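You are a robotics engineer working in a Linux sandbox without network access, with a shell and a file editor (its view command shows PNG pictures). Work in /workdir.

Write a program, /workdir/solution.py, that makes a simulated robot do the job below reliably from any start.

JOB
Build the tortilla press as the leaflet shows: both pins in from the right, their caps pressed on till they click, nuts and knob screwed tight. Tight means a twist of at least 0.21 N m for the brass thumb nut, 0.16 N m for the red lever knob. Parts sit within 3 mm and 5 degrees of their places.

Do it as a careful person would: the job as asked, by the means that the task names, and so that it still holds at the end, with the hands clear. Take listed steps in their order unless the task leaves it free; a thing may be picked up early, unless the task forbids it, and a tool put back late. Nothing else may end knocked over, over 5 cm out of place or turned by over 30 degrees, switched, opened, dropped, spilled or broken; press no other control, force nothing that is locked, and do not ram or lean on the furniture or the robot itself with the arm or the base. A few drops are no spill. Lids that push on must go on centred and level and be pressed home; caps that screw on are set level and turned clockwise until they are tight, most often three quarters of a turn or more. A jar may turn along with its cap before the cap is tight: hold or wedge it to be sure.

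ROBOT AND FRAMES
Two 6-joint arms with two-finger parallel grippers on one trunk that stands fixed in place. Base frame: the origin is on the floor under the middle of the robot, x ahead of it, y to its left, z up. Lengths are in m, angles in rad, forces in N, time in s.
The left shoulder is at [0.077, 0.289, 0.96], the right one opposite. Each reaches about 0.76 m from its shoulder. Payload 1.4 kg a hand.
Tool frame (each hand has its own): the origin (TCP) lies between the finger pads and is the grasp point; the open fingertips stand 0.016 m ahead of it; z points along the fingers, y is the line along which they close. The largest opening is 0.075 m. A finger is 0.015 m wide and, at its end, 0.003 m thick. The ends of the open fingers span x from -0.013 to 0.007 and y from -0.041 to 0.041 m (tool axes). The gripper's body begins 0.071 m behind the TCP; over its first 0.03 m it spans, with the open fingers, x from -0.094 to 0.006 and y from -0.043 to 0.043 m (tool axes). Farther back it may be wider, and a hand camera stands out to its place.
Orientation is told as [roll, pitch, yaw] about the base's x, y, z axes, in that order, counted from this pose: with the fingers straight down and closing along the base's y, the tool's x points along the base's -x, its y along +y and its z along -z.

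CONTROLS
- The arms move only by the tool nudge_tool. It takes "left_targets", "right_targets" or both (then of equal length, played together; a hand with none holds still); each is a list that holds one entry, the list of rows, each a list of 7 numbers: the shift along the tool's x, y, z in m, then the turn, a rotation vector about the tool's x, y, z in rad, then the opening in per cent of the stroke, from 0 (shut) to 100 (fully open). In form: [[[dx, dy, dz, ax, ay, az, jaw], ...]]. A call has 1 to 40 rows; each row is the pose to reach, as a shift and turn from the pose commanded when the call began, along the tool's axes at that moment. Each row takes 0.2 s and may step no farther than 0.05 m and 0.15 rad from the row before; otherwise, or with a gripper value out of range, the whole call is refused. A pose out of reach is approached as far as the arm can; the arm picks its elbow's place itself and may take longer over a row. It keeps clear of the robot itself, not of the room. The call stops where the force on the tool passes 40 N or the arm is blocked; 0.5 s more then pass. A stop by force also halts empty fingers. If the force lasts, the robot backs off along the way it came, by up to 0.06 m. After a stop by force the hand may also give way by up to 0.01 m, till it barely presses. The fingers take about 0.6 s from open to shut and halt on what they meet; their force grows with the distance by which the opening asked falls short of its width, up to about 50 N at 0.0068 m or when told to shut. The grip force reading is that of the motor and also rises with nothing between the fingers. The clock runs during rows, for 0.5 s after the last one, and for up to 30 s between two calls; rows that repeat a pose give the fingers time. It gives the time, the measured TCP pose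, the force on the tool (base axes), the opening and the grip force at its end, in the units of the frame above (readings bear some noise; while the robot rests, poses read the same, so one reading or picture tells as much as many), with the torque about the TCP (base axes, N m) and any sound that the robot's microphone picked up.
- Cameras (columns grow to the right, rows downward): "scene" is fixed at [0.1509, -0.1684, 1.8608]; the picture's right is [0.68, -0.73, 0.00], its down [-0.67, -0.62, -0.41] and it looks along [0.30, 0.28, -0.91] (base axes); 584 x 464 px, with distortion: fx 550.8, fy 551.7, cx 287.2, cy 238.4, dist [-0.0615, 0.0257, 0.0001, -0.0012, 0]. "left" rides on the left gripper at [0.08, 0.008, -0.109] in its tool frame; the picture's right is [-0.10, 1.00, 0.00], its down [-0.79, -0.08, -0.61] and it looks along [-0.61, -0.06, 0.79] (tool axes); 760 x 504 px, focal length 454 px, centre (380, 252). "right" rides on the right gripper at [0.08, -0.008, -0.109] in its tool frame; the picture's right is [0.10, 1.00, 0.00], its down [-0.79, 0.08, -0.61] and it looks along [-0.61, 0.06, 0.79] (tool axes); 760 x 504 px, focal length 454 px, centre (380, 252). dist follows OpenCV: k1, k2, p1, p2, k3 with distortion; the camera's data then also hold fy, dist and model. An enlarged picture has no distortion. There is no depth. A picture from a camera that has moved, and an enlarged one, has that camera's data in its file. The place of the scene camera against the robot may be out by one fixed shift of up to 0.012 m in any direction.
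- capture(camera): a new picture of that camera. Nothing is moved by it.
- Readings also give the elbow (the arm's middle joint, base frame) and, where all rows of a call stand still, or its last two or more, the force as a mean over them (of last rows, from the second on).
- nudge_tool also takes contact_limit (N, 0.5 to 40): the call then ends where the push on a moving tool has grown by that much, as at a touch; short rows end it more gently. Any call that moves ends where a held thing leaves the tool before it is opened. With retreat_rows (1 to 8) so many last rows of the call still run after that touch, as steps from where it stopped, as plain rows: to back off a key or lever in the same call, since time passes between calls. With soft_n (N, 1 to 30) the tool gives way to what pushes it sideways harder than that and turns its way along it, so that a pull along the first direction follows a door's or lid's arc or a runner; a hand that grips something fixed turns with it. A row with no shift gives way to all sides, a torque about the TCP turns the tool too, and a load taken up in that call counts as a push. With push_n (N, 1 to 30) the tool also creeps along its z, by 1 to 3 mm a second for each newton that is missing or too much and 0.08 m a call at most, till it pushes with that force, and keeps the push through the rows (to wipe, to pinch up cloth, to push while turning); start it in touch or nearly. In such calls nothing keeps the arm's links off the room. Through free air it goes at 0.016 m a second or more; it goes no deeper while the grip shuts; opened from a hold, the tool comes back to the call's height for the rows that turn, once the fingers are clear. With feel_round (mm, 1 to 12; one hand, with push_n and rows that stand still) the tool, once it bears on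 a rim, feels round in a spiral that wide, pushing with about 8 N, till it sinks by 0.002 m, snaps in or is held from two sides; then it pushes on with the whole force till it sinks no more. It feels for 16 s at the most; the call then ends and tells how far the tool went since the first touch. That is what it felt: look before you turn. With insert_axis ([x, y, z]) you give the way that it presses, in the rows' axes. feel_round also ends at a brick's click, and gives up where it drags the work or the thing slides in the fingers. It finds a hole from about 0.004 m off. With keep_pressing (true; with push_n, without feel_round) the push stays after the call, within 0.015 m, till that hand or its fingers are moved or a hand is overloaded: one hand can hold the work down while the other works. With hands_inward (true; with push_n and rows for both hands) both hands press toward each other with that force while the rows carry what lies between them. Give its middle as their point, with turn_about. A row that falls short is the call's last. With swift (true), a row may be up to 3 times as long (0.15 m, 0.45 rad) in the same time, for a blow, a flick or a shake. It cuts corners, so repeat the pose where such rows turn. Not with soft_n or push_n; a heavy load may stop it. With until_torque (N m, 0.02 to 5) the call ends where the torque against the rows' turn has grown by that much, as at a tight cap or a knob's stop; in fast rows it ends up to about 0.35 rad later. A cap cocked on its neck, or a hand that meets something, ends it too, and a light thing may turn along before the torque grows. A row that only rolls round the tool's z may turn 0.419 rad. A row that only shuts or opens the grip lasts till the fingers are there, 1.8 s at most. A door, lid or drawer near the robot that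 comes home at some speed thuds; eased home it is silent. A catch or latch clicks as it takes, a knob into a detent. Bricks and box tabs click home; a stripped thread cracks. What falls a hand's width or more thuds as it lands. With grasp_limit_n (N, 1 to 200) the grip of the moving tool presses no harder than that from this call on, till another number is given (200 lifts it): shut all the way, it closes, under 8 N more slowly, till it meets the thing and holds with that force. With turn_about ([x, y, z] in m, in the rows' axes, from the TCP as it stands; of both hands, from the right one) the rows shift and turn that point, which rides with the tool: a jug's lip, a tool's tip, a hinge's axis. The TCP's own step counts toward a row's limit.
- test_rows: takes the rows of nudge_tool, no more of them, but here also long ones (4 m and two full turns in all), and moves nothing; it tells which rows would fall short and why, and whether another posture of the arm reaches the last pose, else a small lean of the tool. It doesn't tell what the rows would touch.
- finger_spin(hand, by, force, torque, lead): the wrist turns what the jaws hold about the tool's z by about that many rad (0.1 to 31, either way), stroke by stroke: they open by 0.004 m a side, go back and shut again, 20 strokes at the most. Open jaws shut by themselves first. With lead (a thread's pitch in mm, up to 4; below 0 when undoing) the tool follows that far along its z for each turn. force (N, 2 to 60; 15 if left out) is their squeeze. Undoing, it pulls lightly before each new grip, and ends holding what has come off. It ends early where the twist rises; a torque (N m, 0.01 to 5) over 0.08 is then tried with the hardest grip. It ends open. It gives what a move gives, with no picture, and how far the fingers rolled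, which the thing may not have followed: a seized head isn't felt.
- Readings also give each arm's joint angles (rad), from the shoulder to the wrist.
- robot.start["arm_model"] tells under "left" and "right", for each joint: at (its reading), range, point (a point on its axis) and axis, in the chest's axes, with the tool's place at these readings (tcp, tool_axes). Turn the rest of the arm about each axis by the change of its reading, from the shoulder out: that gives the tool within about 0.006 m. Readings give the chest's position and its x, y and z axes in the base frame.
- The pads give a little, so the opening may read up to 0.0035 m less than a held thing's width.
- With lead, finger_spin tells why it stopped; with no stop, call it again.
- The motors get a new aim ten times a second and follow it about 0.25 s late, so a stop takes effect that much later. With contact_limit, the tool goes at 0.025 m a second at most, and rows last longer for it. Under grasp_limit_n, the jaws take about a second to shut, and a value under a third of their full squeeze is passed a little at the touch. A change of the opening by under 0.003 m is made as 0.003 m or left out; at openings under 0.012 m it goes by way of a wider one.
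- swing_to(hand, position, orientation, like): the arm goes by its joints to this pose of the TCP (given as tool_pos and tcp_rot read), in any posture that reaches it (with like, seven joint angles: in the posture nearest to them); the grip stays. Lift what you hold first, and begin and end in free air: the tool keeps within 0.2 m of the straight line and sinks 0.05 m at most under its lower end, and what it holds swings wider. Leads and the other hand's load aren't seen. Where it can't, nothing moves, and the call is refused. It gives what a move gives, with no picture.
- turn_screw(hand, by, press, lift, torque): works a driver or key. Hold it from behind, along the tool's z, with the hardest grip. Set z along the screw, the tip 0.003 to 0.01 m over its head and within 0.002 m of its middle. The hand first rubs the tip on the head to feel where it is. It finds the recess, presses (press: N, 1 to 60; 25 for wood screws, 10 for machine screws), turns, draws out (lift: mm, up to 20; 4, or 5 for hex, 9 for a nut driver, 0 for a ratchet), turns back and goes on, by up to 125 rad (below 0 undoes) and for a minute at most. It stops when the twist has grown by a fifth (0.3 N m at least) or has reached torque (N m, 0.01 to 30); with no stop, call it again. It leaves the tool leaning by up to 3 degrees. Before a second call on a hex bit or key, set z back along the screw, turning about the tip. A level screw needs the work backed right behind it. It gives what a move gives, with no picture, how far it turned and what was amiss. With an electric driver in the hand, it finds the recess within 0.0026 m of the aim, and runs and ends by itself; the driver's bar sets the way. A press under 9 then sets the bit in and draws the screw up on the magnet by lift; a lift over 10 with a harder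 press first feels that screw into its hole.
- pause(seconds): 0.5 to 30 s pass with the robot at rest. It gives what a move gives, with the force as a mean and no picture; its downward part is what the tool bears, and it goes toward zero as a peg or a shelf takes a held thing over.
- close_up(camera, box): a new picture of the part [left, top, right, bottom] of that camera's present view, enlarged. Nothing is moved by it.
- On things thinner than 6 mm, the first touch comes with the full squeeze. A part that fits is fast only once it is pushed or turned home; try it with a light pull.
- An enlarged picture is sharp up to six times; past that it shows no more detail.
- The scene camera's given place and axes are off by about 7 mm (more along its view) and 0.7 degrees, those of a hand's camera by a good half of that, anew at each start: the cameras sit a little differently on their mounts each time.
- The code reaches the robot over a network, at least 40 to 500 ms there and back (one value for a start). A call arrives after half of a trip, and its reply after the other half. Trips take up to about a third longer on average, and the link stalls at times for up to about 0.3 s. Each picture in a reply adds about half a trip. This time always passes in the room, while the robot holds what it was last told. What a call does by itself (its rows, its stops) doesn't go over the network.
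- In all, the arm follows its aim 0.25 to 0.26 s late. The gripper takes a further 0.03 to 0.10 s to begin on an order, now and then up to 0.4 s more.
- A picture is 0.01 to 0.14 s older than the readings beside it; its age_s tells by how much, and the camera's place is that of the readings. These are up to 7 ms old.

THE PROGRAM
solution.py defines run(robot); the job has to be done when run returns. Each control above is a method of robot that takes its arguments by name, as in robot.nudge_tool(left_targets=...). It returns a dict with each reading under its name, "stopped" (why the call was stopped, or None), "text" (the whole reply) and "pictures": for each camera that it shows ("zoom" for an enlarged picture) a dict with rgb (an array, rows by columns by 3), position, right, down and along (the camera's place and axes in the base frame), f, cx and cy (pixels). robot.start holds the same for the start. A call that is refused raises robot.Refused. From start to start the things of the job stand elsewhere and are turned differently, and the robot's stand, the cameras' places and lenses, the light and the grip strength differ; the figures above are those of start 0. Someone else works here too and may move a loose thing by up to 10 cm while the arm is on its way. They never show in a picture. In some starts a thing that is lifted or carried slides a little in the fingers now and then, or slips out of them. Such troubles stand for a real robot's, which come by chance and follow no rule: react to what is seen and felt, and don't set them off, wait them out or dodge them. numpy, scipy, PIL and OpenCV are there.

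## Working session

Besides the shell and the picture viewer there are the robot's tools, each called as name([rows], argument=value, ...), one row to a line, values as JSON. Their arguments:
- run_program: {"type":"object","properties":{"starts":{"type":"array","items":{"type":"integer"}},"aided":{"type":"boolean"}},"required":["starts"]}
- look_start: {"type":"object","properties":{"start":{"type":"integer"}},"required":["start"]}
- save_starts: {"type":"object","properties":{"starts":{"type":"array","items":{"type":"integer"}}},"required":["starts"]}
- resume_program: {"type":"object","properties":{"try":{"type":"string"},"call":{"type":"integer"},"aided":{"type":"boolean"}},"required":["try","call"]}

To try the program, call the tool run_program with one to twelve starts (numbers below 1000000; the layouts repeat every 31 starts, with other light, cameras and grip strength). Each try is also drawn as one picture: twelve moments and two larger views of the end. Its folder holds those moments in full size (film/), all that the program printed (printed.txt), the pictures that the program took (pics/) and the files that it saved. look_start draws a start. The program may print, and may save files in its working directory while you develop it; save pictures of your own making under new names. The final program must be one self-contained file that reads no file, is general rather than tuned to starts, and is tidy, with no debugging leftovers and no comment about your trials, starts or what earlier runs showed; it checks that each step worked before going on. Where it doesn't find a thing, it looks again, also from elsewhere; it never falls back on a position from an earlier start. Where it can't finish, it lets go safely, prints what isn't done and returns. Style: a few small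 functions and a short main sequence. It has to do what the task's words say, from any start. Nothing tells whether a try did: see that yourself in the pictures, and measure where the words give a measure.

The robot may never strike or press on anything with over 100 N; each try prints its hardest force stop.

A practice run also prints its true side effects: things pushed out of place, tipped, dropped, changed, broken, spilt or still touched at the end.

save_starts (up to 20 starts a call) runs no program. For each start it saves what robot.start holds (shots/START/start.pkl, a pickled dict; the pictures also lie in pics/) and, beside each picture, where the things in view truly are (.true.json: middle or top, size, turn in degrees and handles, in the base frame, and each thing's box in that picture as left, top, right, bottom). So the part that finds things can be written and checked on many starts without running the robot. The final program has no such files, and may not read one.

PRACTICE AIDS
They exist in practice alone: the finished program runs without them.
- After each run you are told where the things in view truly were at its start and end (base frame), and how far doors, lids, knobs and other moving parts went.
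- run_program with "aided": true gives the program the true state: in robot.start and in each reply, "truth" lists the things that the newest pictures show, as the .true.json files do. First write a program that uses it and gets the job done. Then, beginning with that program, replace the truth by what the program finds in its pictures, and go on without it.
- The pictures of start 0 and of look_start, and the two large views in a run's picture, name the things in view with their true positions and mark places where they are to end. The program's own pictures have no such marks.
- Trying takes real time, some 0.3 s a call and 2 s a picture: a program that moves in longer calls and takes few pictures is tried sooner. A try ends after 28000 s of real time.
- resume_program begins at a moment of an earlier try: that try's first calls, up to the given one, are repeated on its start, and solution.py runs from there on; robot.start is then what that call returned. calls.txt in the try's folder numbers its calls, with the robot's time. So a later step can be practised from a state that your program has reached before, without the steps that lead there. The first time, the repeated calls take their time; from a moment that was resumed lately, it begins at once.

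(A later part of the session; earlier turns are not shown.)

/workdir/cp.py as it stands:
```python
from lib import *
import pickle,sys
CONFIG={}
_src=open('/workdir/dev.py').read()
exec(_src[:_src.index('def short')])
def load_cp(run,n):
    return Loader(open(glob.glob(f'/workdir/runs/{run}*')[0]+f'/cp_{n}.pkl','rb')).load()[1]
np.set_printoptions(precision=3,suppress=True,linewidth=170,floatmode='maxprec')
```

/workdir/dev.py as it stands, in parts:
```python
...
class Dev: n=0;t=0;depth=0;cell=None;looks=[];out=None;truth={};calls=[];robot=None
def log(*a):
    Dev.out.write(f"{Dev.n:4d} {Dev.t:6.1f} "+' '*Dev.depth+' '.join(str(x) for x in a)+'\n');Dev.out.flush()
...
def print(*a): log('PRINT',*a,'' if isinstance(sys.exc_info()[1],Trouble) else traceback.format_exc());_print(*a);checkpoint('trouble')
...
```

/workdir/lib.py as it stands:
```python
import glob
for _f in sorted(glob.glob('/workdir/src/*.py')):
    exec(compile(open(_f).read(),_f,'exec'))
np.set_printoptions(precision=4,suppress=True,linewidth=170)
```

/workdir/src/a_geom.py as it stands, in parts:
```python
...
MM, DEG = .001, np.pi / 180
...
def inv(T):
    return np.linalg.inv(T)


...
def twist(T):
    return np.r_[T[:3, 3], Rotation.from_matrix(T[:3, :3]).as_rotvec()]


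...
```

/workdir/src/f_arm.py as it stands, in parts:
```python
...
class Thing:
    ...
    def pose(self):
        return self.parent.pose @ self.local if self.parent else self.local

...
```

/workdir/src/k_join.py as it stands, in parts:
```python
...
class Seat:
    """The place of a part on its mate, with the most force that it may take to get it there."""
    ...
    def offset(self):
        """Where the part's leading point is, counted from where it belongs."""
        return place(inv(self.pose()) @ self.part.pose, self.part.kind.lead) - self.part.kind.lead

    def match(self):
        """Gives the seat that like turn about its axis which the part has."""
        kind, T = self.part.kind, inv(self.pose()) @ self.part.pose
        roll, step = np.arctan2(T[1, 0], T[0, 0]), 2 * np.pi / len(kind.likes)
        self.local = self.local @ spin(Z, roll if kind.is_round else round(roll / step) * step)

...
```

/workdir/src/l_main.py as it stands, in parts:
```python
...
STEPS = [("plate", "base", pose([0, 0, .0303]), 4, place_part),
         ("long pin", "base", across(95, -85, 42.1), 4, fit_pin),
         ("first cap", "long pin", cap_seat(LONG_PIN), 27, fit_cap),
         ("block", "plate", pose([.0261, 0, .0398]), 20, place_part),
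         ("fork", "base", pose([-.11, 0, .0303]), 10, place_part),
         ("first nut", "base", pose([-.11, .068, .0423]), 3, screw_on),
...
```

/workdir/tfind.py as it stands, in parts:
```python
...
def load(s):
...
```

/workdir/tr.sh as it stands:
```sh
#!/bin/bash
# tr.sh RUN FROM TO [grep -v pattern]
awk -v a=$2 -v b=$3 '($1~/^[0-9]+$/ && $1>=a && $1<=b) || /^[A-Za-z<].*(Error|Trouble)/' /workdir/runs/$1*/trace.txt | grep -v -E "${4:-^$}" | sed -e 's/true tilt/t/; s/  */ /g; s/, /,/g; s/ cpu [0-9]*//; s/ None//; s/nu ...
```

```bash
cd /workdir; W=170 ./tr.sh 030_start62 1416 1431 'see . (plate|block|long|first|second|short)|park'; echo; W=170 ./tr.sh 030_start72 1268 1291 'see . (plate|block|long|first|second|short)|park'
```

```text
1416 3577.4 see l lever n106 sh0.72 m0.65 [-0.8 -0.9 -0.2] [0.1 0.0 0.4] err[ -3.5 -18.6 -0.7] t 0 yaw -90.0
1416 3577.4 see l knob n76 sh0.66 m0.51 [0.5 0.2 0.2] [-0.0 0.4 0.0] err[ -1.6 -21.9 -2.3] t 0 yaw -121.0
1417 3582.5 . l 20 w42.1 g0.0 F[0.5,-1.0,1.1] T[-0.01,-0.02,0.0] 
1418 3584.0 . l 4 w32.1 g49.9 F[3.44,-1.31,0.52] T[0.02,-0.01,-0.02] 
1418 3584.0 > stroke left seat of knob 0.05 0.06
1419 3586.5 . l 9 w32.1 g49.4 F[0.64,-3.11,3.41] T[0.04,0.04,0.53] 
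1419 3586.5 < stroke 0.5534 offset [ 0.0 -0.0 0.1] turn [ 0.0 -0.0 0.0]
1419 3586.5 < tighten -0.01 offset [ 0.0 -0.0 0.1] turn [ 0.0 -0.0 0.0]
1420 3586.5 see l lever n101 sh0.80 m0.65 [-0.5 2.1 0.2] [ 0.2 0.2 -0.1] err[ -3.3 -18.6 -0.7] t 1 yaw -90.0
1420 3586.5 see l knob n75 sh0.67 m0.56 [0.4 0.6 0.7] [-0.2 0.2 0.0] err[ -3.2 -22.8 -1.5] t 1 yaw -121.0
1421 3587.9 . l 2 w32.1 g49.6 F[-1.3,1.2,0.8] T[0.03,-0.08,-0.06] 
1422 3587.9 see l lever n102 sh0.79 m0.67 [ 0.4 -2.0 0.1] [ 0.0 -0.2 0.2] err[ -3.7 -19.4 -0.7] t 1 yaw -90.0
1422 3587.9 see l knob n75 sh0.65 m0.55 [0.1 0.1 0.5] [-0.2 0.1 0.0] err[ -2.4 -23.5 -2.4] t 1 yaw -121.0
1423 3589.4 . l 2 w32.1 g50.3 F[4.8,-0.4,-0.5] T[0.09,0.03,-0.25] 
1423 3589.4 > let_go left
1424 3590.4 . l 2 w32.1 g49.8 F[2.9,-0.5,0.1] T[0.01,0.04,-0.07] 
1425 3591.9 . l 4 w50.2 g0.2 F[2.7,-1.3,0.25] T[0.0,-0.03,-0.03] 
1426 3593.5 . l 5 w50.2 g0.1 F[2.0,-0.5,-0.2] T[-0.01,-0.02,-0.02] 
1426 3593.5 < screw_on offset [0.2 0.3 1.0] turn [-0.3 0.2 -0.0]
1426 3593.5 > verify seat of knob
1426 3593.5 > inspect knob
1427 3597.7 . l 14 w50.2 g0.0 F[-0.01,0.03,0.55] T[0.03,-0.02,0.01] 
1428 3597.7 see l base n51 sh0.80 m0.70 [-1.1 -1.4 -0.4] [-0.1 0.1 -0.3] err[ -4.1 -17.8 -0.6] t 0 yaw -91.0
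1428 3597.7 see l lever n110 sh0.77 m0.64 [ 0.5 -0.2 -0.6] [-0.4 0.1 0.4] err[ -3.7 -18.6 -1.0] t 0 yaw -90.0
1428 3597.7 see l knob n109 sh0.72 m0.69 [-0.3 0.5 -0.4] [-0.1 -0.0 0.0] err[ -2.7 -22.0 -2.1] t 0 yaw -121.0
1429 3604.7 . l 26 w50.2 g0.0 F[-1.09,0.0,-0.18] T[0.0,0.01,0.02] 
1430 3604.7 see l base n43 sh0.77 m0.61 [-0.3 0.1 -0.3] [ 0.0 0.0 -0.1] err[ -4.0 -17.7 -0.6] t 0 yaw -91.0
1430 3604.7 see l lever n180 sh0.76 m0.70 [-0.3 -0.8 0.4] [ 0.3 -0.0 0.1] err[ -4.1 -18.8 -1.0] t 0 yaw -90.0
1430 3604.7 see l knob n105 sh0.71 m0.66 [-0.1 0.1 -0.5] [0.1 0.3 0.0] err[ -2.8 -22.1 -2.1] t 0 yaw -121.0
1430 3604.7 < inspect True
1430 3604.7 < verify offset [0.3 0.4 0.7] turn [-0.2 0.2 0.0]
1430 3604.7 < do_step offset [0.3 0.4 0.7] turn [-0.2 0.2 0.0]
1431 3611.6 . l 29 w50.2 g0.0 F[0.63,0.38,0.6] T[-0.03,-0.06,-0.03] 
1431 3611.6 == checkpoint end
1431 3611.6 PRINT calls 1431 time 3611.6Type: None
1431 3611.6 == checkpoint trouble

1268 3434.8 . l 11 w32.3 g59.9 F[1.48,-0.59,1.95] T[-0.04,-0.08,0.01] 
1268 3434.8 < stroke 0.009306 offset [ 0.0 -0.0 1.2] turn [ 0.0 -0.0 0.0]
1268 3434.8 > stroke left seat of knob -0.3 0.25
1269 3437.8 . l 10 w32.3 g59.7 F[0.72,-0.23,2.01] T[0.01,0.01,0.03] 
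1269 3437.8 < stroke 0.03024 offset [ 0.0 -0.0 1.2] turn [ 0.0 -0.0 0.0]
1269 3437.8 > stroke left seat of knob -0.55 0.25
1270 3440.5 . l 9 w32.3 g60.0 F[2.2,-0.58,1.4] T[-0.08,-0.03,0.12] 
1270 3440.5 < stroke 0.1193 offset [-0.0 0.0 1.1] turn [ 0.0 -0.0 0.0]
1270 3440.5 > stroke left seat of knob -0.8 0.25
1271 3443.3 . l 9 w32.3 g60.2 F[1.6,-0.74,2.27] T[-0.1,0.09,0.21] 
1271 3443.3 < stroke 0.2081 offset [ 0.0 -0.0 1.1] turn [ 0.0 -0.0 0.0]
1271 3443.3 > stroke left seat of knob -1.05 0.06
1272 3445.4 . l 6 w32.3 g59.6 F[-0.39,-0.86,-0.06] T[-0.04,-0.12,0.24] 
1272 3445.4 < stroke 0.242 offset [ 0.0 -0.0 1.1] turn [ 0.0 -0.0 0.0]
1272 3445.4 > stroke left seat of knob -1.11 0.06
1273 3447.6 . l 6 w32.3 g60.4 F[2.85,-1.45,1.64] T[-0.12,0.08,0.26] 
1273 3447.6 < stroke 0.2603 offset [-0.0 -0.0 1.1] turn [ 0.0 -0.0 0.0]
1273 3447.6 > stroke left seat of knob -1.17 0.06
1274 3449.8 . l 6 w32.3 g60.2 F[1.43,-1.74,2.39] T[-0.11,0.1,0.48] 
1274 3449.8 < stroke 0.4794 offset [0.0 0.0 1.0] turn [ 0.0 -0.0 0.0]
1274 3449.8 < tighten -1.23 offset [0.0 0.0 1.0] turn [ 0.0 -0.0 0.0]
1274 3449.8 > tighten left seat of knob -1.23 0.1
1275 3449.8 see l lever n80 sh0.67 m0.66 [-1.0 7.7 -1.1] [ 0.5 0.2 -2.0] err[-1.9 -5.3 -0.6] t 1 yaw -89.0
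1275 3449.8 see l knob n85 sh0.69 m0.58 [ 0.1 -0.4 -1.9] [-0.0 0.1 -0.0] err[-0.6 -6.8 -0.8] t 1 yaw -139.0
1276 3456.9 . l 27 w42.2 g0.0 F[-1.8,0.6,-0.4] T[0.0,0.0,0.02] 
1277 3458.5 . l 4 w32.3 g59.9 F[-0.91,0.69,0.16] T[0.01,-0.11,-0.01] 
1277 3458.5 > stroke left seat of knob 0.45 0.06
1278 3461.1 . l 8 w32.3 g60.1 F[3.29,-1.7,2.34] T[0.02,0.2,0.31] 
1278 3461.1 < stroke 0.3043 offset [0.0 0.0 0.0] turn [-0.0 0.0 0.0]
1278 3461.1 > stroke left seat of knob 0.39 0.06
1279 3463.7 . l 8 w32.7 g59.6 F[3.89,-3.63,3.98] T[0.2,0.51,0.89] 
1279 3463.7 < stroke 0.8869 offset [0.0 0.0 0.0] turn [-0.0 0.0 0.0]
1279 3463.7 < tighten 0.33 offset [0.0 0.0 0.0] turn [-0.0 0.0 0.0]
1280 3463.7 see l lever n124 sh0.70 m0.58 [-0.4 3.6 0.3] [-0.3 0.4 -2.7] err[-1.0 -3.1 -0.5] t 2 yaw -90.0
1280 3463.7 see l knob n84 sh0.72 m0.59 [-0.3 0.0 1.2] [-0.1 0.0 -0.0] err[-1.1 -6.7 -0.4] t 2 yaw -141.0
1281 3465.7 . l 2 w32.7 g60.1 F[3.3,-3.0,1.3] T[0.11,0.42,0.41] 
1282 3465.7 see l lever n105 sh0.74 m0.70 [0.5 1.4 0.6] [-0.1 -0.1 0.5] err[-1.0 -1.9 -1.5] t 2 yaw -90.0
1282 3465.7 see l knob n82 sh0.69 m0.58 [-0.1 0.2 0.5] [-0.2 0.0 0.0] err[-1.2 -5.7 -1.1] t 3 yaw -140.0
1283 3467.9 . l 2 w32.7 g60.0 F[-1.5,0.8,-2.2] T[0.11,0.0,0.12] 
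1283 3467.9 > let_go left
1284 3469.1 . l 2 w32.7 g59.9 F[3.0,-0.8,0.7] T[0.12,0.28,0.28] 
1285 3470.8 . l 4 w49.4 g0.2 F[1.45,-0.72,0.07] T[-0.01,-0.01,-0.01] 
1286 3472.7 . l 5 w49.4 g0.0 F[0.5,0.3,-0.4] T[0.0,-0.01,-0.01] 
1286 3472.7 < screw_on offset [-0.0 0.2 1.2] turn [-0.2 -0.0 0.0]
1286 3472.7 > verify seat of knob
1286 3472.7 > inspect knob
1287 3476.3 . l 10 w49.4 g0.1 F[1.58,-0.92,0.61] T[0.01,-0.02,0.01] 
1288 3476.3 see l base n39 sh0.74 m0.55 [ 0.7 -0.0 0.1] [ 0.0 -0.1 -0.0] err[-2.8 -6.3 -1.3] t 0 yaw -88.0
1288 3476.3 see l lever n177 sh0.78 m0.71 [-1.5 -1.3 -0.7] [ 0.3 0.3 -0.2] err[-2.3 -4.2 -1.4] t 0 yaw -89.0
1288 3476.3 see l knob n106 sh0.75 m0.74 [-0.1 0.6 -0.4] [-0.0 -0.0 0.0] err[-2.7 -8.6 -0.8] t 0 yaw -140.0
1289 3485.1 . l 32 w49.4 g0.0 F[-2.19,0.05,-0.69] T[0.01,0.01,0.0] 
1290 3485.1 see l base n35 sh0.78 m0.58 [-0.3 -0.0 0.0] [0.0 0.0 0.0] err[-2.7 -6.2 -1.3] t 0 yaw -88.0
1290 3485.1 see l lever n182 sh0.79 m0.74 [ 1.0 -4.3 1.9] [-0.4 0.6 1.5] err[-1.9 -4.0 -1.7] t 0 yaw -89.0
1290 3485.1 see l knob n97 sh0.75 m0.69 [ 0.6 0.2 -0.8] [-0.2 0.7 0.0] err[-1.4 -6.3 -2.3] t 0 yaw -140.0
1290 3485.1 < inspect True
1290 3485.1 < verify offset [0.2 0.4 0.6] turn [-0.2 0.1 0.0]
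1290 3485.1 < do_step offset [0.2 0.4 0.6] turn [-0.2 0.1 0.0]
1291 3491.9 . l 26 w49.4 g0.1 F[0.99,0.44,0.76] T[0.02,0.0,0.0] 
1291 3491.9 == checkpoint end
1291 3491.9 PRINT calls 1291 time 3491.9Type: None
1291 3491.9 == checkpoint trouble
```

```bash
cd /workdir; cat > /tmp/t8.py <<'E'
import sys;sys.path.insert(0,'/workdir')
from cp import *
np.set_printoptions(precision=1,suppress=True,floatmode='fixed')
for s in (62,64,65,67,68,69,70,72,75,76,77):
    run=f'030_start{s}'
    L=pickle.load(open(f'/workdir/runs/{run}/looks.pkl','rb'))
    ns=sorted({l['n'] for l in L})[-7:]
    out=[]
    for n in ns:
        l=[l for l in L if l['n']==n][-1];A=l['all']
        b=[t for t in l['truth'] if t['name']=='press base'];k=[t for t in l['truth'] if 'knob' in t['name']]
        tr=np.nan
        if b and k:
            a=np.radians(b[0]['yaw']+90);tr=(np.array(k[0]['centre'])-b[0]['centre'])[:2]@[-np.sin(a),np.cos(a)]*1e3
        out.append(f"{n}: {(inv(A['base'])@A['knob'])[1,3]*1e3:.1f}/{tr:.0f}")
    print(s,' '.join(out))
E
OMP_NUM_THREADS=1 python /tmp/t8.py
```

```text
62 1397: 4.1/4 1405: 4.6/4 1416: 5.4/5 1420: 6.5/7 1422: 5.7/7 1428: 7.4/7 1430: 7.3/7
64 1420: 16.5/12 1426: 16.3/12 1433: 15.0/12 1437: 14.6/12 1439: 2.7/2 1445: -0.0/-1 1447: 0.2/-1
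65 1350: 6.6/9 1362: 5.5/4 1374: 4.4/2 1379: 1.2/-2 1381: 0.2/-2 1387: -0.6/-2 1389: -0.6/-2
67 1306: -11.9/-12 1322: -11.9/-12 1338: -12.8/-12 1342: -12.3/-12 1344: -5.2/-5 1350: -4.3/-4 1352: -4.2/-4
68 1266: 3.1/4 1275: 3.5/5 1285: 3.5/5 1290: 1.9/3 1292: 0.7/3 1298: 1.6/3 1300: 1.6/3
69 1450: 12.4/12 1458: 12.6/12 1468: 11.5/11 1472: 11.1/10 1474: 4.9/6 1480: 4.1/5 1482: 4.2/5
70 2001: -10.5/-11 2015: -12.1/-12 2028: -14.2/-16 2032: -13.8/-15 2034: -4.9/-6 2040: -3.7/-5 2042: -3.7/-5
72 1247: 2.2/-1 1262: 1.1/1 1275: -0.5/-2 1280: -5.3/-7 1282: -1.3/-4 1288: -3.2/-3 1290: -0.9/-3
75 1513: 12.2/12 1525: 12.4/12 1540: 12.1/12 1544: 10.3/9 1546: 2.7/5 1552: 3.3/4 1554: 2.7/4
76 1222: 4.3/6 1237: 6.0/9 1244: 3.2/4 1248: 1.5/2 1250: -0.9/1 1256: -0.8/1 1258: -0.9/1
77 1308: 0.8/-2 1317: 1.9/1 1328: 2.3/0 1332: 1.2/0 1334: -0.8/0 1340: -0.0/-1 1342: 0.1/-1
```

```bash
cd /workdir; for x in "62 864 871" "62 909 913" "68 790 795" "75 807 812" "75 884 888"; do set -- $x; echo == $x; W=170 ./tr.sh 030_start$1 $2 $3 'see . (plate|block|long|first|short|base|fork)|park|< stroke [-0-9]|checkp|PRINT|< (screw|tighten)|free_h|let_go'; done
```

```text
== 62 864 871
 864 2204.3 . r 7 w35.4 g0.1 F[-1.2,-0.5,-0.5] T[0.05,-0.01,0.03] 
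 865 2205.8 . r 4 w25.9 g49.5 F[3.73,2.03,2.37] T[-0.08,0.16,0.02] 
 865 2205.8 > stroke right seat of second nut 0.1 0.25
 866 2211.0 . r 23 w25.4 g50.0 F[0.28,-1.04,3.49] T[0.05,-0.31,0.04] 
 866 2211.0 > stroke right seat of second nut -0.15 0.25
 867 2215.1 . r 17 w25.4 g49.8 F[0.23,-1.62,3.93] T[-0.05,-0.23,0.11] 
 867 2215.1 > stroke right seat of second nut -0.4 0.25
 868 2218.6 . r 14 w25.1 g49.6 F[-1.02,-3.12,4.43] T[0.02,-0.19,0.06] 
 868 2218.6 > stroke right seat of second nut -0.65 0.25
 869 2221.5 . r 11 w25.1 g50.0 F[-2.13,-4.21,6.64] T[-0.03,-0.13,0.08] 
 869 2221.5 > stroke right seat of second nut -0.9 0.25
 870 2224.2 . r 10 w25.1 g49.2 F[-3.46,-3.7,9.03] T[-0.26,-0.06,0.05] 
 870 2224.2 > stroke right seat of second nut -1.15 0.25
 871 2227.0 . r 10 w25.1 g50.3 F[-5.55,-5.39,7.69] T[0.14,-0.02,0.05] 
 871 2227.0 < stroke TROUBLE the fingers have lost the second nut
== 62 909 913
 909 2345.2 . r 11 w27.0 g50.5 F[-1.61,-2.09,5.21] T[-0.05,-0.14,0.05] 
 909 2345.2 > stroke right seat of second nut -0.95 0.25
 910 2347.9 . r 10 w27.0 g49.9 F[-3.29,-4.41,8.5] T[-0.02,0.03,0.04] 
 910 2347.9 > stroke right seat of second nut -1.2 0.25
 911 2350.6 . r 10 w27.0 g50.5 F[-1.83,-2.22,5.77] T[0.04,0.13,0.14] 
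 911 2350.6 > stroke right seat of second nut -1.45 0.06
 912 2352.5 . r 6 w27.0 g49.6 F[-0.47,-1.36,3.11] T[0.07,0.13,0.19] 
 912 2352.5 > stroke right seat of second nut -1.51 0.06
 913 2354.8 . r 7 w27.0 g50.2 F[-3.32,-3.27,8.29] T[-0.02,0.16,0.16] 
 913 2354.8 < stroke TROUBLE the fingers have lost the second nut
== 68 790 795
 790 2176.2 . r 4 w35.1 g0.2 F[-1.8,-0.8,-0.8] T[0.01,0.02,-0.01] 
 791 2177.7 . r 4 w25.2 g58.1 F[-4.15,-2.98,0.95] T[0.13,-0.29,-0.03] 
 791 2177.7 > stroke right seat of second nut 0.3 0.25
 792 2183.2 . r 24 w25.2 g58.1 F[2.79,2.06,0.98] T[-0.11,0.23,0.0] 
 792 2183.2 > stroke right seat of second nut 0.05 0.25
 793 2187.2 . r 16 w25.2 g58.4 F[2.73,2.15,-0.22] T[0.21,0.1,0.0] 
 793 2187.2 > stroke right seat of second nut -0.2 0.25
 794 2190.6 . r 13 w25.2 g58.7 F[3.25,3.84,-0.08] T[-0.04,0.15,0.03] 
 794 2190.6 > stroke right seat of second nut -0.45 0.25
 795 2193.6 . r 11 w25.2 g58.1 F[7.02,7.65,0.33] T[0.06,0.27,0.07] 
 795 2193.6 < stroke TROUBLE the fingers have lost the second nut
== 75 807 812
 807 2333.0 . r 40 w35.2 g0.1 F[2.3,1.0,-0.4] T[0.01,0.01,0.0] 
 808 2335.8 . r 9 w35.2 g0.1 F[-2.0,-1.4,-0.2] T[-0.02,0.0,0.0] 
 809 2337.7 . r 4 w25.3 g51.9 F[-3.66,-1.81,0.33] T[0.05,-0.29,-0.02] 
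 809 2337.7 > stroke right seat of second nut 0.2 0.6486
 810 2346.6 . r 39 w25.2 g52.0 F[0.77,-2.3,4.8] T[0.05,-0.07,0.02] 
 810 2346.6 > stroke right seat of second nut -0.4486 0.25
 811 2350.2 . r 12 w25.2 g52.3 F[0.53,-1.58,3.22] T[-0.02,0.05,0.05] 
 811 2350.2 > stroke right seat of second nut -0.6986 0.25
 812 2353.3 . r 10 w25.2 g51.3 F[-2.65,-6.48,8.37] T[0.16,-0.01,0.06] 
 812 2353.3 < stroke TROUBLE the fingers have lost the second nut
== 75 884 888
 884 2619.6 . r 17 w25.3 g51.6 F[1.26,0.34,3.79] T[-0.22,-0.04,-0.04] 
 884 2619.6 > stroke right seat of second nut -0.3 0.25
 885 2623.3 . r 13 w25.3 g51.9 F[1.81,0.51,3.31] T[-0.23,0.06,0.0] 
 885 2623.3 > stroke right seat of second nut -0.55 0.25
 886 2626.8 . r 11 w25.3 g51.9 F[3.36,2.1,0.7] T[-0.1,0.31,-0.05] 
 886 2626.8 > stroke right seat of second nut -0.8 0.25
 887 2629.9 . r 10 w25.3 g52.3 F[2.77,2.66,0.12] T[-0.12,0.18,0.03] 
 887 2629.9 > stroke right seat of second nut -1.05 0.25
 888 2633.0 . r 10 w25.3 g52.2 F[7.23,6.04,-0.31] T[-0.06,0.21,0.02] 
 888 2633.0 < stroke TROUBLE the fingers have lost the second nut
```

```bash
cd /workdir; cat > /tmp/t9.py <<'E'
import sys,pickle,numpy as np
for s in (62,63,64,65,67,68,69,70,72,75,76,77):
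    run=f'030_start{s}'
    L=pickle.load(open(f'/workdir/runs/{run}/looks.pkl','rb'))
    last=None;out=[]
    for l in L:
        b=[t for t in l['truth'] if t['name']=='press base']
        if not b: continue
        p=np.r_[np.array(b[0]['centre'][:2])*1e3,b[0]['yaw']]
        if last is None or np.abs(p-last).max()>2.5: out.append(f"{l['n']}:{p[0]:.0f},{p[1]:.0f},{p[2]:.0f}");last=p
    print(s,' '.join(out))
E
python /tmp/t9.py; for x in "69 935 1000" "72 815 852" ; do set -- $x; echo == $x; W=170 ./tr.sh 030_start$1 $2 $3 'see . (plate|block|long|first|short|second)|park|checkp|free_h|^[0-9 .]*\. |settled|watch|align' | tail -42; done
```

```text
62 7:536,132,-91
63 7:455,63,89
64 7:565,32,-91
65 7:459,65,-97 793:456,65,-96 859:454,62,-96 892:451,60,-95
67 7:419,222,-86
68 7:532,173,-91 842:531,170,-91
69 7:559,130,-90 923:556,127,-91
70 9:517,185,95
72 7:417,196,-87
75 7:505,146,-93
76 7:417,125,-88
77 7:488,21,-88 634:487,24,-90 748:484,24,-90
== 69 935 1000
 980 2463.1 see l fork n188 sh0.78 m0.67 [-0.7 -0.5 0.8] [-0.2 -0.0 -0.0] err[-3.0 4.6 -0.6] t 0 yaw -90.0
 980 2463.1 see l lever n357 sh0.79 m0.57 [0.0 0.6 0.8] [-0.0 0.6 -0.3] err[-2.2 6.1 -1.5] t 0 yaw -91.0
 980 2463.1 < inspect True
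 980 2463.1 < verify TROUBLE the lever is not home
 980 2463.1 PRINT lever: the lever is not home 
 980 2463.1 > locate base
 980 2463.1 > inspect base
 982 2467.7 see l base n504 sh0.75 m0.55 [-2.8 3.1 -0.6] [0.3 0.1 0.2] err[-5.1 8.4 -1.5] t 0 yaw -91.0
 984 2475.4 see l base n339 sh0.74 m0.57 [ 0.2 3.0 -0.1] [0.4 0.3 0.2] err[-4.6 9.5 -1.5] t 0 yaw -91.0
 984 2475.4 < inspect True
 984 2475.4 > locate lever
 984 2475.4 > inspect lever
 986 2483.2 see l base n233 sh0.74 m0.57 [-1.1 -2.3 0.1] [-0.2 0.1 -0.3] err[-4.8 8.7 -1.5] t 0 yaw -91.0
 986 2483.2 see l fork n236 sh0.78 m0.66 [ 0.6 -0.0 -1.0] [ 0.1 0.1 -0.0] err[-4.3 6.3 -0.6] t 0 yaw -90.0
 986 2483.2 see l lever n377 sh0.77 m0.64 [-0.1 -0.2 -0.6] [ 0.4 -0.0 -0.0] err[-3.8 7.6 -1.9] t 0 yaw -91.0
 988 2490.8 see l base n138 sh0.78 m0.58 [ 1.0 -1.6 0.8] [-0.1 -0.2 -0.1] err[-4.2 7.6 -1.6] t 0 yaw -91.0
 988 2490.8 see l fork n137 sh0.78 m0.66 [-0.7 -0.1 0.8] [ 0.0 0.0 -0.0] err[-4.5 5.8 -0.3] t 0 yaw -90.0
 988 2490.8 see l lever n339 sh0.79 m0.57 [-0.3 0.2 0.0] [-0.2 0.0 -0.0] err[-4.0 7.3 -1.7] t 0 yaw -91.0
 988 2490.8 < inspect True
 988 2490.8 > place_part seat of lever
 988 2490.8 > fetch lever
 988 2490.8 > locate lever
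 988 2490.8 > inspect lever
 990 2496.6 see l base n392 sh0.78 m0.64 [ 0.8 -1.4 0.0] [-0.2 -0.1 -0.0] err[-4.5 7.4 -1.5] t 0 yaw -91.0
 990 2496.6 see l fork n349 sh0.78 m0.70 [-0.1 0.2 0.1] [ 0.1 -0.0 -0.1] err[-4.5 5.7 -0.3] t 0 yaw -90.0
 990 2496.6 see l lever n395 sh0.74 m0.58 [ 0.3 -0.1 -0.1] [0.1 0.1 0.0] err[-3.9 7.1 -1.6] t 0 yaw -91.0
 992 2503.4 see l base n111 sh0.78 m0.62 [-0.3 0.2 0.5] [0.0 0.1 0.1] err[-4.5 7.4 -1.4] t 0 yaw -91.0
 992 2503.4 see l fork n329 sh0.75 m0.61 [ 0.5 0.1 -0.2] [-0.0 -0.1 0.0] err[-4.5 5.6 -0.4] t 0 yaw -90.0
 992 2503.4 see l lever n337 sh0.75 m0.58 [-0.0 0.0 0.1] [-0.6 -0.0 0.0] err[-4.0 7.0 -1.7] t 0 yaw -91.0
 992 2503.4 < inspect True
 992 2503.4 > make_room lever [,,]
 992 2503.4 > plan_fetch lever [station(left),station(right)]
 992 2503.4 < plan_fetch [[[station(left),station(left)],]]
 992 2503.4 < make_room [[[station(left),station(left)],]]
 992 2503.4 > pick_up lever station(left)
 992 2503.4 > take_hold left lever
 994 2510.3 see l base n68 sh0.79 m0.66 [-0.3 0.4 -0.3] [0.0 0.1 0.0] err[-4.6 7.3 -1.4] t 0 yaw -91.0
 994 2510.3 see l fork n29 sh0.77 m0.77 [ 0.2 -0.1 0.3] [-0.0 0.0 0.0] err[-4.3 5.6 -0.4] t 0 yaw -90.0
 994 2510.3 see l lever n246 sh0.80 m0.63 [ 0.0 0.1 -0.0] [ 0.0 0.0 -0.0] err[-3.9 7.1 -1.7] t 0 yaw -91.0
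 996 2511.9 see l base n61 sh0.79 m0.66 [0.0 0.1 0.1] [-0.0 -0.0 0.1] err[-4.5 7.3 -1.4] t 0 yaw -91.0
 996 2511.9 see l fork n38 sh0.80 m0.75 [ 0.1 -0.2 0.1] [-0.0 0.0 0.0] err[-4.3 5.6 -0.3] t 0 yaw -90.0
 996 2511.9 see l lever n233 sh0.79 m0.60 [-0.0 0.1 -0.2] [ 0.0 -0.0 -0.0] err[-3.8 7.1 -1.7] t 0 yaw -91.0
== 72 815 852
 815 2216.7 see l lever n244 sh0.78 m0.61 [ 0.8 -0.3 -0.1] [-0.2 -0.1 0.2] err[ 3.4 -6.1 -0.5] t 0 yaw 33.0
 821 2226.1 < fetch station(left)
 821 2226.1 > carry station(left)
 822 2226.1 see l lever n215 sh0.64 m0.39 [-3.2 0.9 2.5] [-1.6 3.8 -0.6] err[ 5.7 -8.1 -5.2] t 1 yaw 33.0
 823 2234.8 < carry
 823 2234.8 > peck left seat of lever
 824 2234.8 see l base n105 sh0.77 m0.63 [-0.8 0.9 0.1] [0.1 0.1 0.2] err[-1.8 -7.7 -0.7] t 0 yaw -88.0
 824 2234.8 see l lever n218 sh0.66 m0.40 [-3.8 -0.3 -3.2] [-0.4 -1.2 -0.3] err[-4.9 -8.2 -6.1] t 4 yaw -87.0
 826 2245.0 see r base n92 sh0.77 m0.72 [1.5 1.5 1.7] [ 0.2 -0.2 0.0] err[-1.7 -7.7 -0.7] t 0 yaw -88.0
 826 2245.0 see r fork n251 sh0.76 m0.65 [-0.1 -0.1 0.0] [-0.0 0.2 0.0] err[-0.4 -5.9 0.5] t 0 yaw -87.0
 826 2245.0 see r lever n169 sh0.59 m0.65 [ 5.9 -0.6 -0.9] [0.5 0.1 0.3] err[ 0.8 -7.1 -7.5] t 4 yaw -87.0
 830 2256.5 see r base n267 sh0.74 m0.72 [ 2.1 -1.6 -0.9] [-0.1 -0.1 -0.2] err[-1.6 -7.5 -0.7] t 0 yaw -88.0
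 830 2256.5 see r fork n418 sh0.78 m0.67 [ 0.3 0.2 -0.4] [-0.0 -0.1 -0.2] err[-0.4 -5.8 0.4] t 0 yaw -87.0
 830 2256.5 see r lever n188 sh0.72 m0.68 [ 0.2 -1.1 0.0] [ 0.7 -0.5 1.0] err[ 0.9 -5.9 -7.8] t 3 yaw -87.0
 832 2259.8 > drive left seat of lever
 840 2270.0 < drive True offset [-0.4 -0.1 -0.3] turn [-0.0 0.1 -0.3]
 841 2270.0 see l base n50 sh0.78 m0.62 [-0.6 -0.0 -0.0] [-0.0 0.0 0.0] err[-1.7 -7.6 -0.7] t 0 yaw -88.0
 841 2270.0 see l fork n31 sh0.80 m0.76 [-0.4 -0.5 0.3] [ 0.1 -0.0 0.1] err[-0.5 -5.8 0.4] t 0 yaw -87.0
 841 2270.0 see l lever n223 sh0.67 m0.41 [-0.3 0.2 0.8] [-0.2 0.2 -0.2] err[-0.2 -9.1 -8.0] t 3 yaw -87.0
 841 2270.0 < peck offset [-0.4 -0.1 0.2] turn [-0.2 0.2 -0.3]
 841 2270.0 > let_go left fork
 844 2275.6 < place_part offset [-1.0 -0.3 0.1] turn [-0.1 0.4 -0.3]
 844 2275.6 > verify seat of lever
 844 2275.6 > inspect lever
 847 2289.1 see l base n310 sh0.80 m0.65 [-0.7 0.6 0.0] [0.0 0.0 0.0] err[-1.8 -7.4 -0.7] t 0 yaw -88.0
 847 2289.1 see l fork n168 sh0.78 m0.76 [-0.4 0.3 0.1] [-0.1 0.1 -0.2] err[-0.8 -5.4 0.4] t 0 yaw -87.0
 847 2289.1 see l lever n404 sh0.73 m0.66 [-2.7 -0.5 -0.5] [ 1.7 -0.5 0.7] err[-0.0 -7.5 -3.1] t 0 yaw -87.0
 849 2297.1 see l base n185 sh0.76 m0.55 [-0.3 0.6 -0.1] [ 0.0 -0.0 0.1] err[-1.9 -7.3 -0.7] t 0 yaw -88.0
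 849 2297.1 see l fork n221 sh0.79 m0.71 [-0.2 -0.4 0.2] [-0.1 0.0 0.0] err[-0.9 -5.5 0.3] t 0 yaw -87.0
 849 2297.1 see l lever n363 sh0.79 m0.57 [-0.9 0.6 1.2] [ 0.4 -0.2 -0.1] err[-0.7 -7.1 -1.5] t 0 yaw -87.0
 849 2297.1 < inspect True
 849 2297.1 < verify TROUBLE the lever is not home
 849 2297.1 PRINT lever: the lever is not home 
 849 2297.1 > locate base
 849 2297.1 > inspect base
 851 2301.5 see l base n474 sh0.78 m0.59 [-1.1 2.5 -0.5] [0.0 0.2 0.2] err[-2.7 -5.1 -0.7] t 0 yaw -88.0
```

```bash
cd /workdir; cat > /tmp/t10.py <<'E'
import sys;sys.path.insert(0,'/workdir')
from cp import *
np.set_printoptions(precision=1,suppress=True,floatmode='fixed')
for s,n,name in ((69,980,'lever'),(72,849,'lever'),(75,1016,'lever'),(75,1086,'lever'),(67,224,'long pin'),(63,353,'long pin')):
    cell=load_cp(f'030_start{s}',n)
    nm,mate,local,force,_=[x for x in STEPS if x[0]==name][0]
    seat=Seat(cell.parts[nm],cell.parts[mate],local,force);seat.match()
    print(s,n,seat.offset()*1e3,twist(inv(seat.pose())@seat.part.pose)[:3]*1e3,twist(inv(seat.pose())@seat.part.pose)[3:]/DEG)
    L=pickle.load(open(f'/workdir/runs/030_start{s}/looks.pkl','rb'))
    l=[l for l in L if l['n']==n][-1]
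    print([(t['name'],t['centre'],t['yaw'],t['tilt']) for t in l['truth'] if t['name'] in('lever fork','press lever','long pin','press base')])
E
OMP_NUM_THREADS=1 python /tmp/t10.py; W=200 ./tr.sh 030_start67 945 962 'see . (plate|block|long|first|second|base|fork|lever)|checkp'; grep -m2 "out of reach" runs/030_start67/trace.txt | cut -c60-600;  grep  "out of reach" runs/030_start76/trace.txt | cut -c1-500 | head -3; grep -c "out of reach" runs/030_start*/trace.txt
```

```text
69 980 [ 2.2 -0.6  0.7] [ 2.2 -0.6  0.7] [ 0.3 -0.0 -0.1]
[('press base', [0.556, 0.127, 0.772], -91.0, 0), ('lever fork', [0.454, 0.127, 0.817], -90.0, 0), ('press lever', [0.574, 0.126, 0.852], -91.0, 0), ('long pin', [0.66, 0.125, 0.781], 180.0, 90)]
72 849 [-3.5 -0.5  0.5] [-3.5 -0.5  0.5] [1.5 0.1 0.3]
[('press base', [0.417, 0.197, 0.772], -88.0, 0), ('lever fork', [0.314, 0.193, 0.817], -87.0, 0), ('press lever', [0.429, 0.198, 0.852], -87.0, 0), ('long pin', [0.52, 0.2, 0.781], -177.0, 90)]
75 1016 [ 2.6 -0.5  1.0] [ 2.6 -0.5  1.0] [ 0.5  0.0 -0.3]
[('press base', [0.503, 0.145, 0.772], -92.0, 0), ('lever fork', [0.402, 0.148, 0.817], -92.0, 0), ('press lever', [0.523, 0.142, 0.852], -92.0, 0), ('long pin', [0.607, 0.139, 0.781], 178.0, 90)]
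75 1086 [ 3.4 -0.6  0.8] [ 3.4 -0.6  0.8] [ 0.8  0.1 -0.3]
[('press base', [0.503, 0.145, 0.772], -92.0, 0), ('lever fork', [0.402, 0.148, 0.817], -92.0, 0), ('press lever', [0.524, 0.142, 0.852], -93.0, 0), ('long pin', [0.607, 0.139, 0.781], 178.0, 90)]
67 224 [1.8 0.1 4.2] [-0.0 -0.7  4.2] [ 0.2 -0.6  0.0]
[('press base', [0.419, 0.222, 0.772], -86.0, 0), ('lever fork', [0.386, 0.221, 0.857], -57.0, 0), ('press lever', [0.421, 0.601, 0.768], -78.0, 0), ('long pin', [0.522, 0.224, 0.781], -176.0, 90)]
63 353 [ 0.7 -0.6 -7.0] [ 0.4 -0.3 -7.0] [-0.1 -0.1 -0.0]
[('press base', [0.455, 0.063, 0.772], 89.0, 0), ('lever fork', [0.554, -0.17, 0.795], -90.0, 0), ('press lever', [0.435, 0.448, 0.768], -89.0, 0), ('long pin', [0.351, 0.076, 0.781], -1.0, 90)]
 945 2433.6 . r 2 w17.6 g50.9 F[-0.2,-0.9,-1.3] T[-0.01,-0.01,0.03] 
 946 2434.8 . r 2 w17.6 g51.2 F[0.6,0.8,-1.2] T[-0.01,-0.02,0.02] 
 947 2436.0 . r 2 w17.6 g51.5 F[0.0,0.9,-0.5] T[0.01,0.02,-0.02] 
 947 2436.0 settled 1.6
 947 2436.0 > watch right seat of short pin
 948 2448.2 . l 40 w45.4 g0.0 F[0.2,-0.4,0.5] T[-0.01,-0.02,0.03] 
 949 2450.8 . l 9 w45.4 g0.1 F[-0.38,0.07,-0.06] T[0.0,0.0,-0.02] 
 950 2450.8 see l short pin n149 sh0.73 m0.58 [0.6 0.1 0.3] [-0.3 -2.3 0.0] err[-9.1 7.9 2.3] t 94 yaw 24.0
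 950 2450.8 < watch offset [ 3.0 -2.1 82.1] turn [-0.3 -1.4 -0.2]
 951 2452.7 . r 2 w17.6 g51.1 F[0.9,0.5,-1.0] T[0.0,0.04,-0.02] 
 952 2453.9 . r 2 w17.6 g50.9 F[-0.4,-1.6,-0.6] T[0.02,0.04,0.02] 
 952 2453.9 settled 0.7
 952 2453.9 > watch right seat of short pin
 953 2464.8 . l 40 w45.4 g0.0 F[0.6,-0.1,0.2] T[-0.03,0.02,-0.03] 
 954 2468.4 . l 24 w45.4 g0.0 F[-0.5,0.2,0.2] T[-0.01,0.0,0.03] left hand out of reach,approached as far as the arm can: row 14 (row 14: the arm would meet the robot's body; short by 0.006 m and 0.07 
 955 2469.4 . swing l w45.4 g0.0 F[-0.3,-0.2,0.3] T[0.01,-0.03,0.01] 
 956 2470.6 . l 10 w45.4 g0.1 F[0.0,0.4,0.6] T[0.0,0.04,0.02] left hand out of reach,approached as far as the arm can: row 2 (row 2: the arm would meet the robot's body; short by 0.013 m and 0.175 rad
 957 2471.7 . swing l w45.4 g0.0 F[0.8,0.3,-0.3] T[0.0,-0.01,0.01] 
 958 2472.9 . l 10 w45.4 g0.0 F[-0.3,0.7,-0.1] T[0.0,0.03,0.0] left hand out of reach,approached as far as the arm can: row 2 (row 2: the arm would meet the robot's body; short by 0.015 m and 0.175 ra
 959 2473.9 . swing l w45.4 g0.1 F[0.2,-0.5,0.5] T[0.0,0.03,0.0] 
 960 2475.1 . l 10 w45.4 g0.1 F[0.4,0.4,0.6] T[0.01,-0.04,0.01] left hand out of reach,approached as far as the arm can: row 2 (row 2: the arm would meet the robot's body; short by 0.013 m and 0.157 r
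 960 2475.1 < watch TROUBLE no free way for the left arm
 960 2475.1 < align TROUBLE no free way for the left arm
 960 2475.1 < peck TROUBLE no free way for the left arm
 960 2475.1 < place_part TROUBLE no free way for the left arm
 960 2475.1 < fit_pin TROUBLE no free way for the left arm
 960 2475.1 PRINT short pin: no free way for the left arm 
 960 2475.1 > free_hands seat of short pin
 960 2475.1 > set_aside right
 960 2475.1 > park left
 961 2477.6 . swing l w45.4 g0.0 F[-1.4,0.1,-1.4] T[0.02,0.03,0.03] 
 962 2486.4 . l 40 w45.4 g0.1 F[-0.4,0.4,-0.8] T[0.08,-0.01,-0.02] 
] T[-0.01, 0.0, 0.03]  left hand out of reach, approached as far as the arm can: row 14 (row 14: the arm would meet the robot's body; short by 0.006 m and 0.07 rad)
 T[0.0, 0.04, 0.02]  left hand out of reach, approached as far as the arm can: row 2 (row 2: the arm would meet the robot's body; short by 0.013 m and 0.175 rad)
 858 2416.1       . nudge l 40  w45.7 g0.0 F[1.2, 1.0, 0.2] T[0.01, 0.04, 0.01]  left hand out of reach, approached as far as the arm can: row 39 (row 39: the arm would meet the robot's body; short by 0.006 m and 0.035 rad)
 860 2418.8       . nudge l 7  w45.7 g0.0 F[0.7, -0.6, 0.9] T[-0.01, -0.03, -0.02]  left hand out of reach, approached as far as the arm can: row 2 (row 2: the arm would meet the robot's body; short by 0.013 m and 0.035 rad)
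 862 2421.6       . nudge l 7  w45.7 g0.1 F[-0.4, -0.3, -0.7] T[-0.01, 0.01, 0.0]  left hand out of reach, approached as far as the arm can: row 2 (row 2: the arm would meet the robot's body; short by 0.013 m and 0.035 rad)
runs/030_start62/trace.txt:0
runs/030_start63/trace.txt:0
runs/030_start64/trace.txt:0
runs/030_start65/trace.txt:0
runs/030_start67/trace.txt:4
runs/030_start68/trace.txt:0
runs/030_start69/trace.txt:0
runs/030_start70/trace.txt:0
runs/030_start72/trace.txt:0
runs/030_start75/trace.txt:0
runs/030_start76/trace.txt:4
runs/030_start77/trace.txt:0
```

```bash
cd /workdir; cat src/b_kin.py
```

```text
# ---------------------------------------------------------------- arm kinematics
# Joint angles count from the posture with the upper arm upright and the tool straight down.

SHOULDER = {"left": np.array([.06, .3, .96]), "right": np.array([.06, -.3, .96])}
MOUNT = {"left": pose([.08, .008, -.109], [-.49679, -.54725, 1.60224]),
         "right": pose([.08, -.008, -.109], [-.53427, -.48408, 1.41584])}
POINTS = np.array([[0, 0, 0], [.02, 0, 0], [.02, 0, .264], [.265, 0, .324], [.265, 0, .25], [.265, 0, .2147]])
AXES = np.array([Z, Y, Y, Y, X, Z])
LIMITS = np.array([[-2.5, 2.5], [-1.536, 2.059], [-1.08, 1.483], [-3.107, -.035], [-1.536, 1.536], [-2.059, 2.059]])
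TOOL = pose([.221, 0, .0837]) @ DOWN
WRIST = place(inv(TOOL), POINTS[4])
MASSES = [0, 1.2, .9, .45, .4, .7]
CENTRES = np.array([[0, 0, 0], [.02, 0, .13], [.14, 0, .31], [.28, 0, .29], [.265, 0, .24], [.265, 0, .17]])
STIFFNESS = np.array([370, 370, 370, 14, 14, 13.])
FRICTION = np.array([.7, 1.5, 1, 5, 3.5, 3.5]) * 1e-3


def links(side, q):
    """The motion of each of the six links away from the rest posture."""
    chain = [pose(SHOULDER[side])]
    for j in range(6):
        chain.append(chain[-1] @ spin(AXES[j], q[..., j], POINTS[j]))
    return chain[1:]


def tool_pose(side, q):
    return links(side, q)[5] @ TOOL


def joint_twists(side, q):
    """For each joint, how it moves the tool: shift at the base's origin, then turn."""
    chain = links(side, q)
    axes = np.stack([T[..., :3, :3] @ axis for T, axis in zip(chain, AXES)], axis=-2)
    points = np.stack([place(T, point) for T, point in zip(chain, POINTS)], axis=-2)
    return np.concatenate([np.cross(points, axes), axes], axis=-1)


def wrench(point, force):
    return np.concatenate(np.broadcast_arrays(force, np.cross(point, force)), axis=-1)


def own_torques(side, q):
    """The torque that the arm's own weight puts on each joint."""
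    weights = [wrench(place(T, c), -9.81 * m * Z) for T, c, m in zip(links(side, q), CENTRES, MASSES)]
    return (joint_twists(side, q) * np.cumsum(weights[::-1], axis=0)[::-1]).sum(1)


def joints_for(side, T):
    """The elbow-up joint angles for tool poses; those out of reach give a stretched elbow."""
    x, y, z = np.moveaxis(place(T, WRIST) - SHOULDER[side], -1, 0)
    q1 = np.arctan2(y, x)
    R = spin(Z, -q1) @ T @ DOWN
    pitch = np.arctan2(R[..., 0, 2], R[..., 2, 2])
    r, h = np.hypot(x, y) - .02 + .074 * np.sin(pitch), z + .074 * np.cos(pitch)
    upper, fore = .264, np.hypot(.245, .06)
    bend = np.arccos(np.clip((r * r + h * h - upper ** 2 - fore ** 2) / (2 * upper * fore), -1, 1))
    q2 = np.arctan2(r, h) - np.arctan2(fore * np.sin(bend), upper + fore * np.cos(bend))
    q3 = bend - np.arctan2(.245, .06)
    q5, q6 = -np.arcsin(np.clip(R[..., 1, 2], -1, 1)), np.arctan2(R[..., 1, 0], R[..., 1, 1])
    return np.stack([q1, q2, q3, wrap(pitch - q2 - q3), q5, q6], axis=-1)


def room(q):
    """How far the joints stay from the nearest limit."""
    return np.minimum(q - LIMITS[:, 0], LIMITS[:, 1] - q).min(-1)
```

```bash
cd /workdir; cat > exp_f.py <<'E'
def experiment(robot):
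    C=pickle.load(open('/workdir/runs/030_start63/calls.pkl','rb'))
    for n,name,k,r in C:
        if 305<n<=326:
            getattr(robot,name)(**k)
            if n in(307,313,319,325):
                for cam in('left','right','scene'):
                    p=robot.capture(camera=cam)['pictures'][cam]
                    cv2.imwrite(f'x{n}{cam}.jpg',p['rgb'][...,::-1],[1,95])
                log(n,[(t['name'],t['centre'],t['yaw'],t['tilt']) for t in Dev.truth if t['name'] in('long pin','red pin cap','press base')])
E
cat build.py; python build.py dev exp_f.py; sed -n '300,308p' runs/030_start63/calls.txt
```

```text
"""build.py -> final; build.py dev [key=value ...] [extra.py] -> traced"""
import glob,sys
s='\n'.join(open(f).read().strip('\n')+'\n\n' for f in sorted(glob.glob('/workdir/src/*.py'))).rstrip('\n')+'\n'
if sys.argv[1:]:
    cfg={a.split('=')[0]:(int(v) if (v:=a.split('=')[1]).isdigit() else v) for a in sys.argv[1:] if '=' in a}
    s+=f'\n\nCONFIG={cfg!r}\n'+open('/workdir/dev.py').read()
    for f in sys.argv[1:]:
        if f.endswith('.py'): s+='\n\n'+open(f).read()
open('/workdir/solution.py','w').write(s)
print(len(s.splitlines()),'lines')
2165 lines
300 663.4 s nudge_tool
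301 664.6 s nudge_tool
302 665.9 s nudge_tool
303 667.2 s nudge_tool
304 668.5 s nudge_tool
305 668.9 s capture
306 670.7 s nudge_tool
307 672.1 s nudge_tool
308 673.4 s nudge_tool
```

resume_program(try="030_start63", call=305, aided=true)

```text
start 63: the program ran to its end; ended at 703 s after 33 calls; force stops 0; side effects: press hinge is still touched; press hinge cap is still touched; press base is still touched; picture: runs/031_start63/film.png
truly, at the start (base frame, m): press base middle [0.455, 0.063, 0.772], turned 89.0 degrees; pressing plate middle [0.457, 0.271, 0.774], turned -90.0 degrees; pressure block middle [0.313, 0.328, 0.759], turned -172.0 degrees; lever fork middle [0.555, -0.17, 0.795], turned -90.0 degrees; press lever middle [0.435, 0.448, 0.768], turned -89.0 degrees; long pin middle [0.465, -0.181, 0.764], turned 0.0 degrees; short pin middle [0.405, -0.121, 0.764], turned 0.0 degrees; red pin cap middle [0.404, -0.21, 0.757], turned 180.0 degrees; red pin cap middle [0.404, -0.265, 0.757], turned 180.0 degrees; brass thumb nut middle [0.288, 0.023, 0.75], turned 159.0 degrees; brass thumb nut middle [0.359, -0.065, 0.758], turned 118.0 degrees; red lever knob middle [0.334, -0.228, 0.765], turned 103.0 degrees; blue prep board middle [0.436, 0.353, 0.744], turned -89.0 degrees; black prep board middle [0.45, -0.18, 0.752], turned -90.0 degrees; red peg middle [0.36, -0.765, 0.748], turned -6.0 degrees; green peg middle [0.365, -0.82, 0.748], turned 5.0 degrees
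truly, at the end (base frame, m): press base middle [0.455, 0.063, 0.772], turned 89.0 degrees; pressing plate middle [0.434, 0.063, 0.796], turned 89.0 degrees; pressure block middle [0.313, 0.328, 0.759], turned -172.0 degrees; lever fork middle [0.554, -0.17, 0.795], turned -90.0 degrees; press lever middle [0.435, 0.448, 0.768], turned -89.0 degrees; long pin middle [0.352, 0.065, 0.782], turned -2.0 degrees; short pin middle [0.405, -0.121, 0.764], turned 0.0 degrees; red pin cap middle [0.351, -0.035, 0.781], turned -173.0 degrees; red pin cap middle [0.403, -0.265, 0.757], turned 180.0 degrees; brass thumb nut middle [0.288, 0.023, 0.75], turned 159.0 degrees; brass thumb nut middle [0.358, -0.065, 0.758], turned 117.0 degrees; red lever knob middle [0.336, -0.227, 0.765], turned 38.0 degrees; black prep board middle [0.449, -0.18, 0.752], turned -90.0 degrees; blue prep board middle [0.436, 0.353, 0.744], turned -89.0 degrees; press leaflet middle [0.755, 0.118, 0.873], turned -80.0 degrees
calls 33 time 702.4 cpu 2
```

```bash
cd /workdir; grep -v nudge runs/031_start63/trace.txt | cut -c1-260; python - <<'E'
import cv2,numpy as np
d='/workdir/runs/031_start63/'
ims=[cv2.imread(d+f'x{n}{c}.jpg') for n in (307,325) for c in('right','left')]
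cv2.imwrite('/tmp/m.png',np.vstack([np.hstack(ims[:2]),np.hstack(ims[2:])]))
E
```

```text
   5  671.7 307 [('press base', [0.455, 0.062, 0.772], 89.0, 0), ('long pin', [0.352, 0.065, 0.782], -3.0, 90), ('red pin cap', [0.351, -0.036, 0.781], -175.0, 91), ('red pin cap', [0.403, -0.265, 0.757], 180.0, 90)]
  14  680.9 313 [('press base', [0.455, 0.062, 0.772], 89.0, 0), ('long pin', [0.352, 0.065, 0.782], -2.0, 90), ('red pin cap', [0.351, -0.036, 0.781], -177.0, 91), ('red pin cap', [0.403, -0.265, 0.757], 180.0, 90)]
  23  690.1 319 [('press base', [0.455, 0.063, 0.772], 89.0, 0), ('long pin', [0.352, 0.065, 0.782], -2.0, 90), ('red pin cap', [0.351, -0.036, 0.781], -174.0, 91), ('red pin cap', [0.403, -0.265, 0.757], 180.0, 90)]
  32  699.5 325 [('press base', [0.455, 0.063, 0.772], 89.0, 0), ('long pin', [0.352, 0.065, 0.782], -2.0, 90), ('red pin cap', [0.351, -0.035, 0.781], -173.0, 91), ('red pin cap', [0.403, -0.265, 0.757], 180.0, 90)]
  33  702.4 PRINT calls 33 time 702.4 cpu 2 NoneType: None
```

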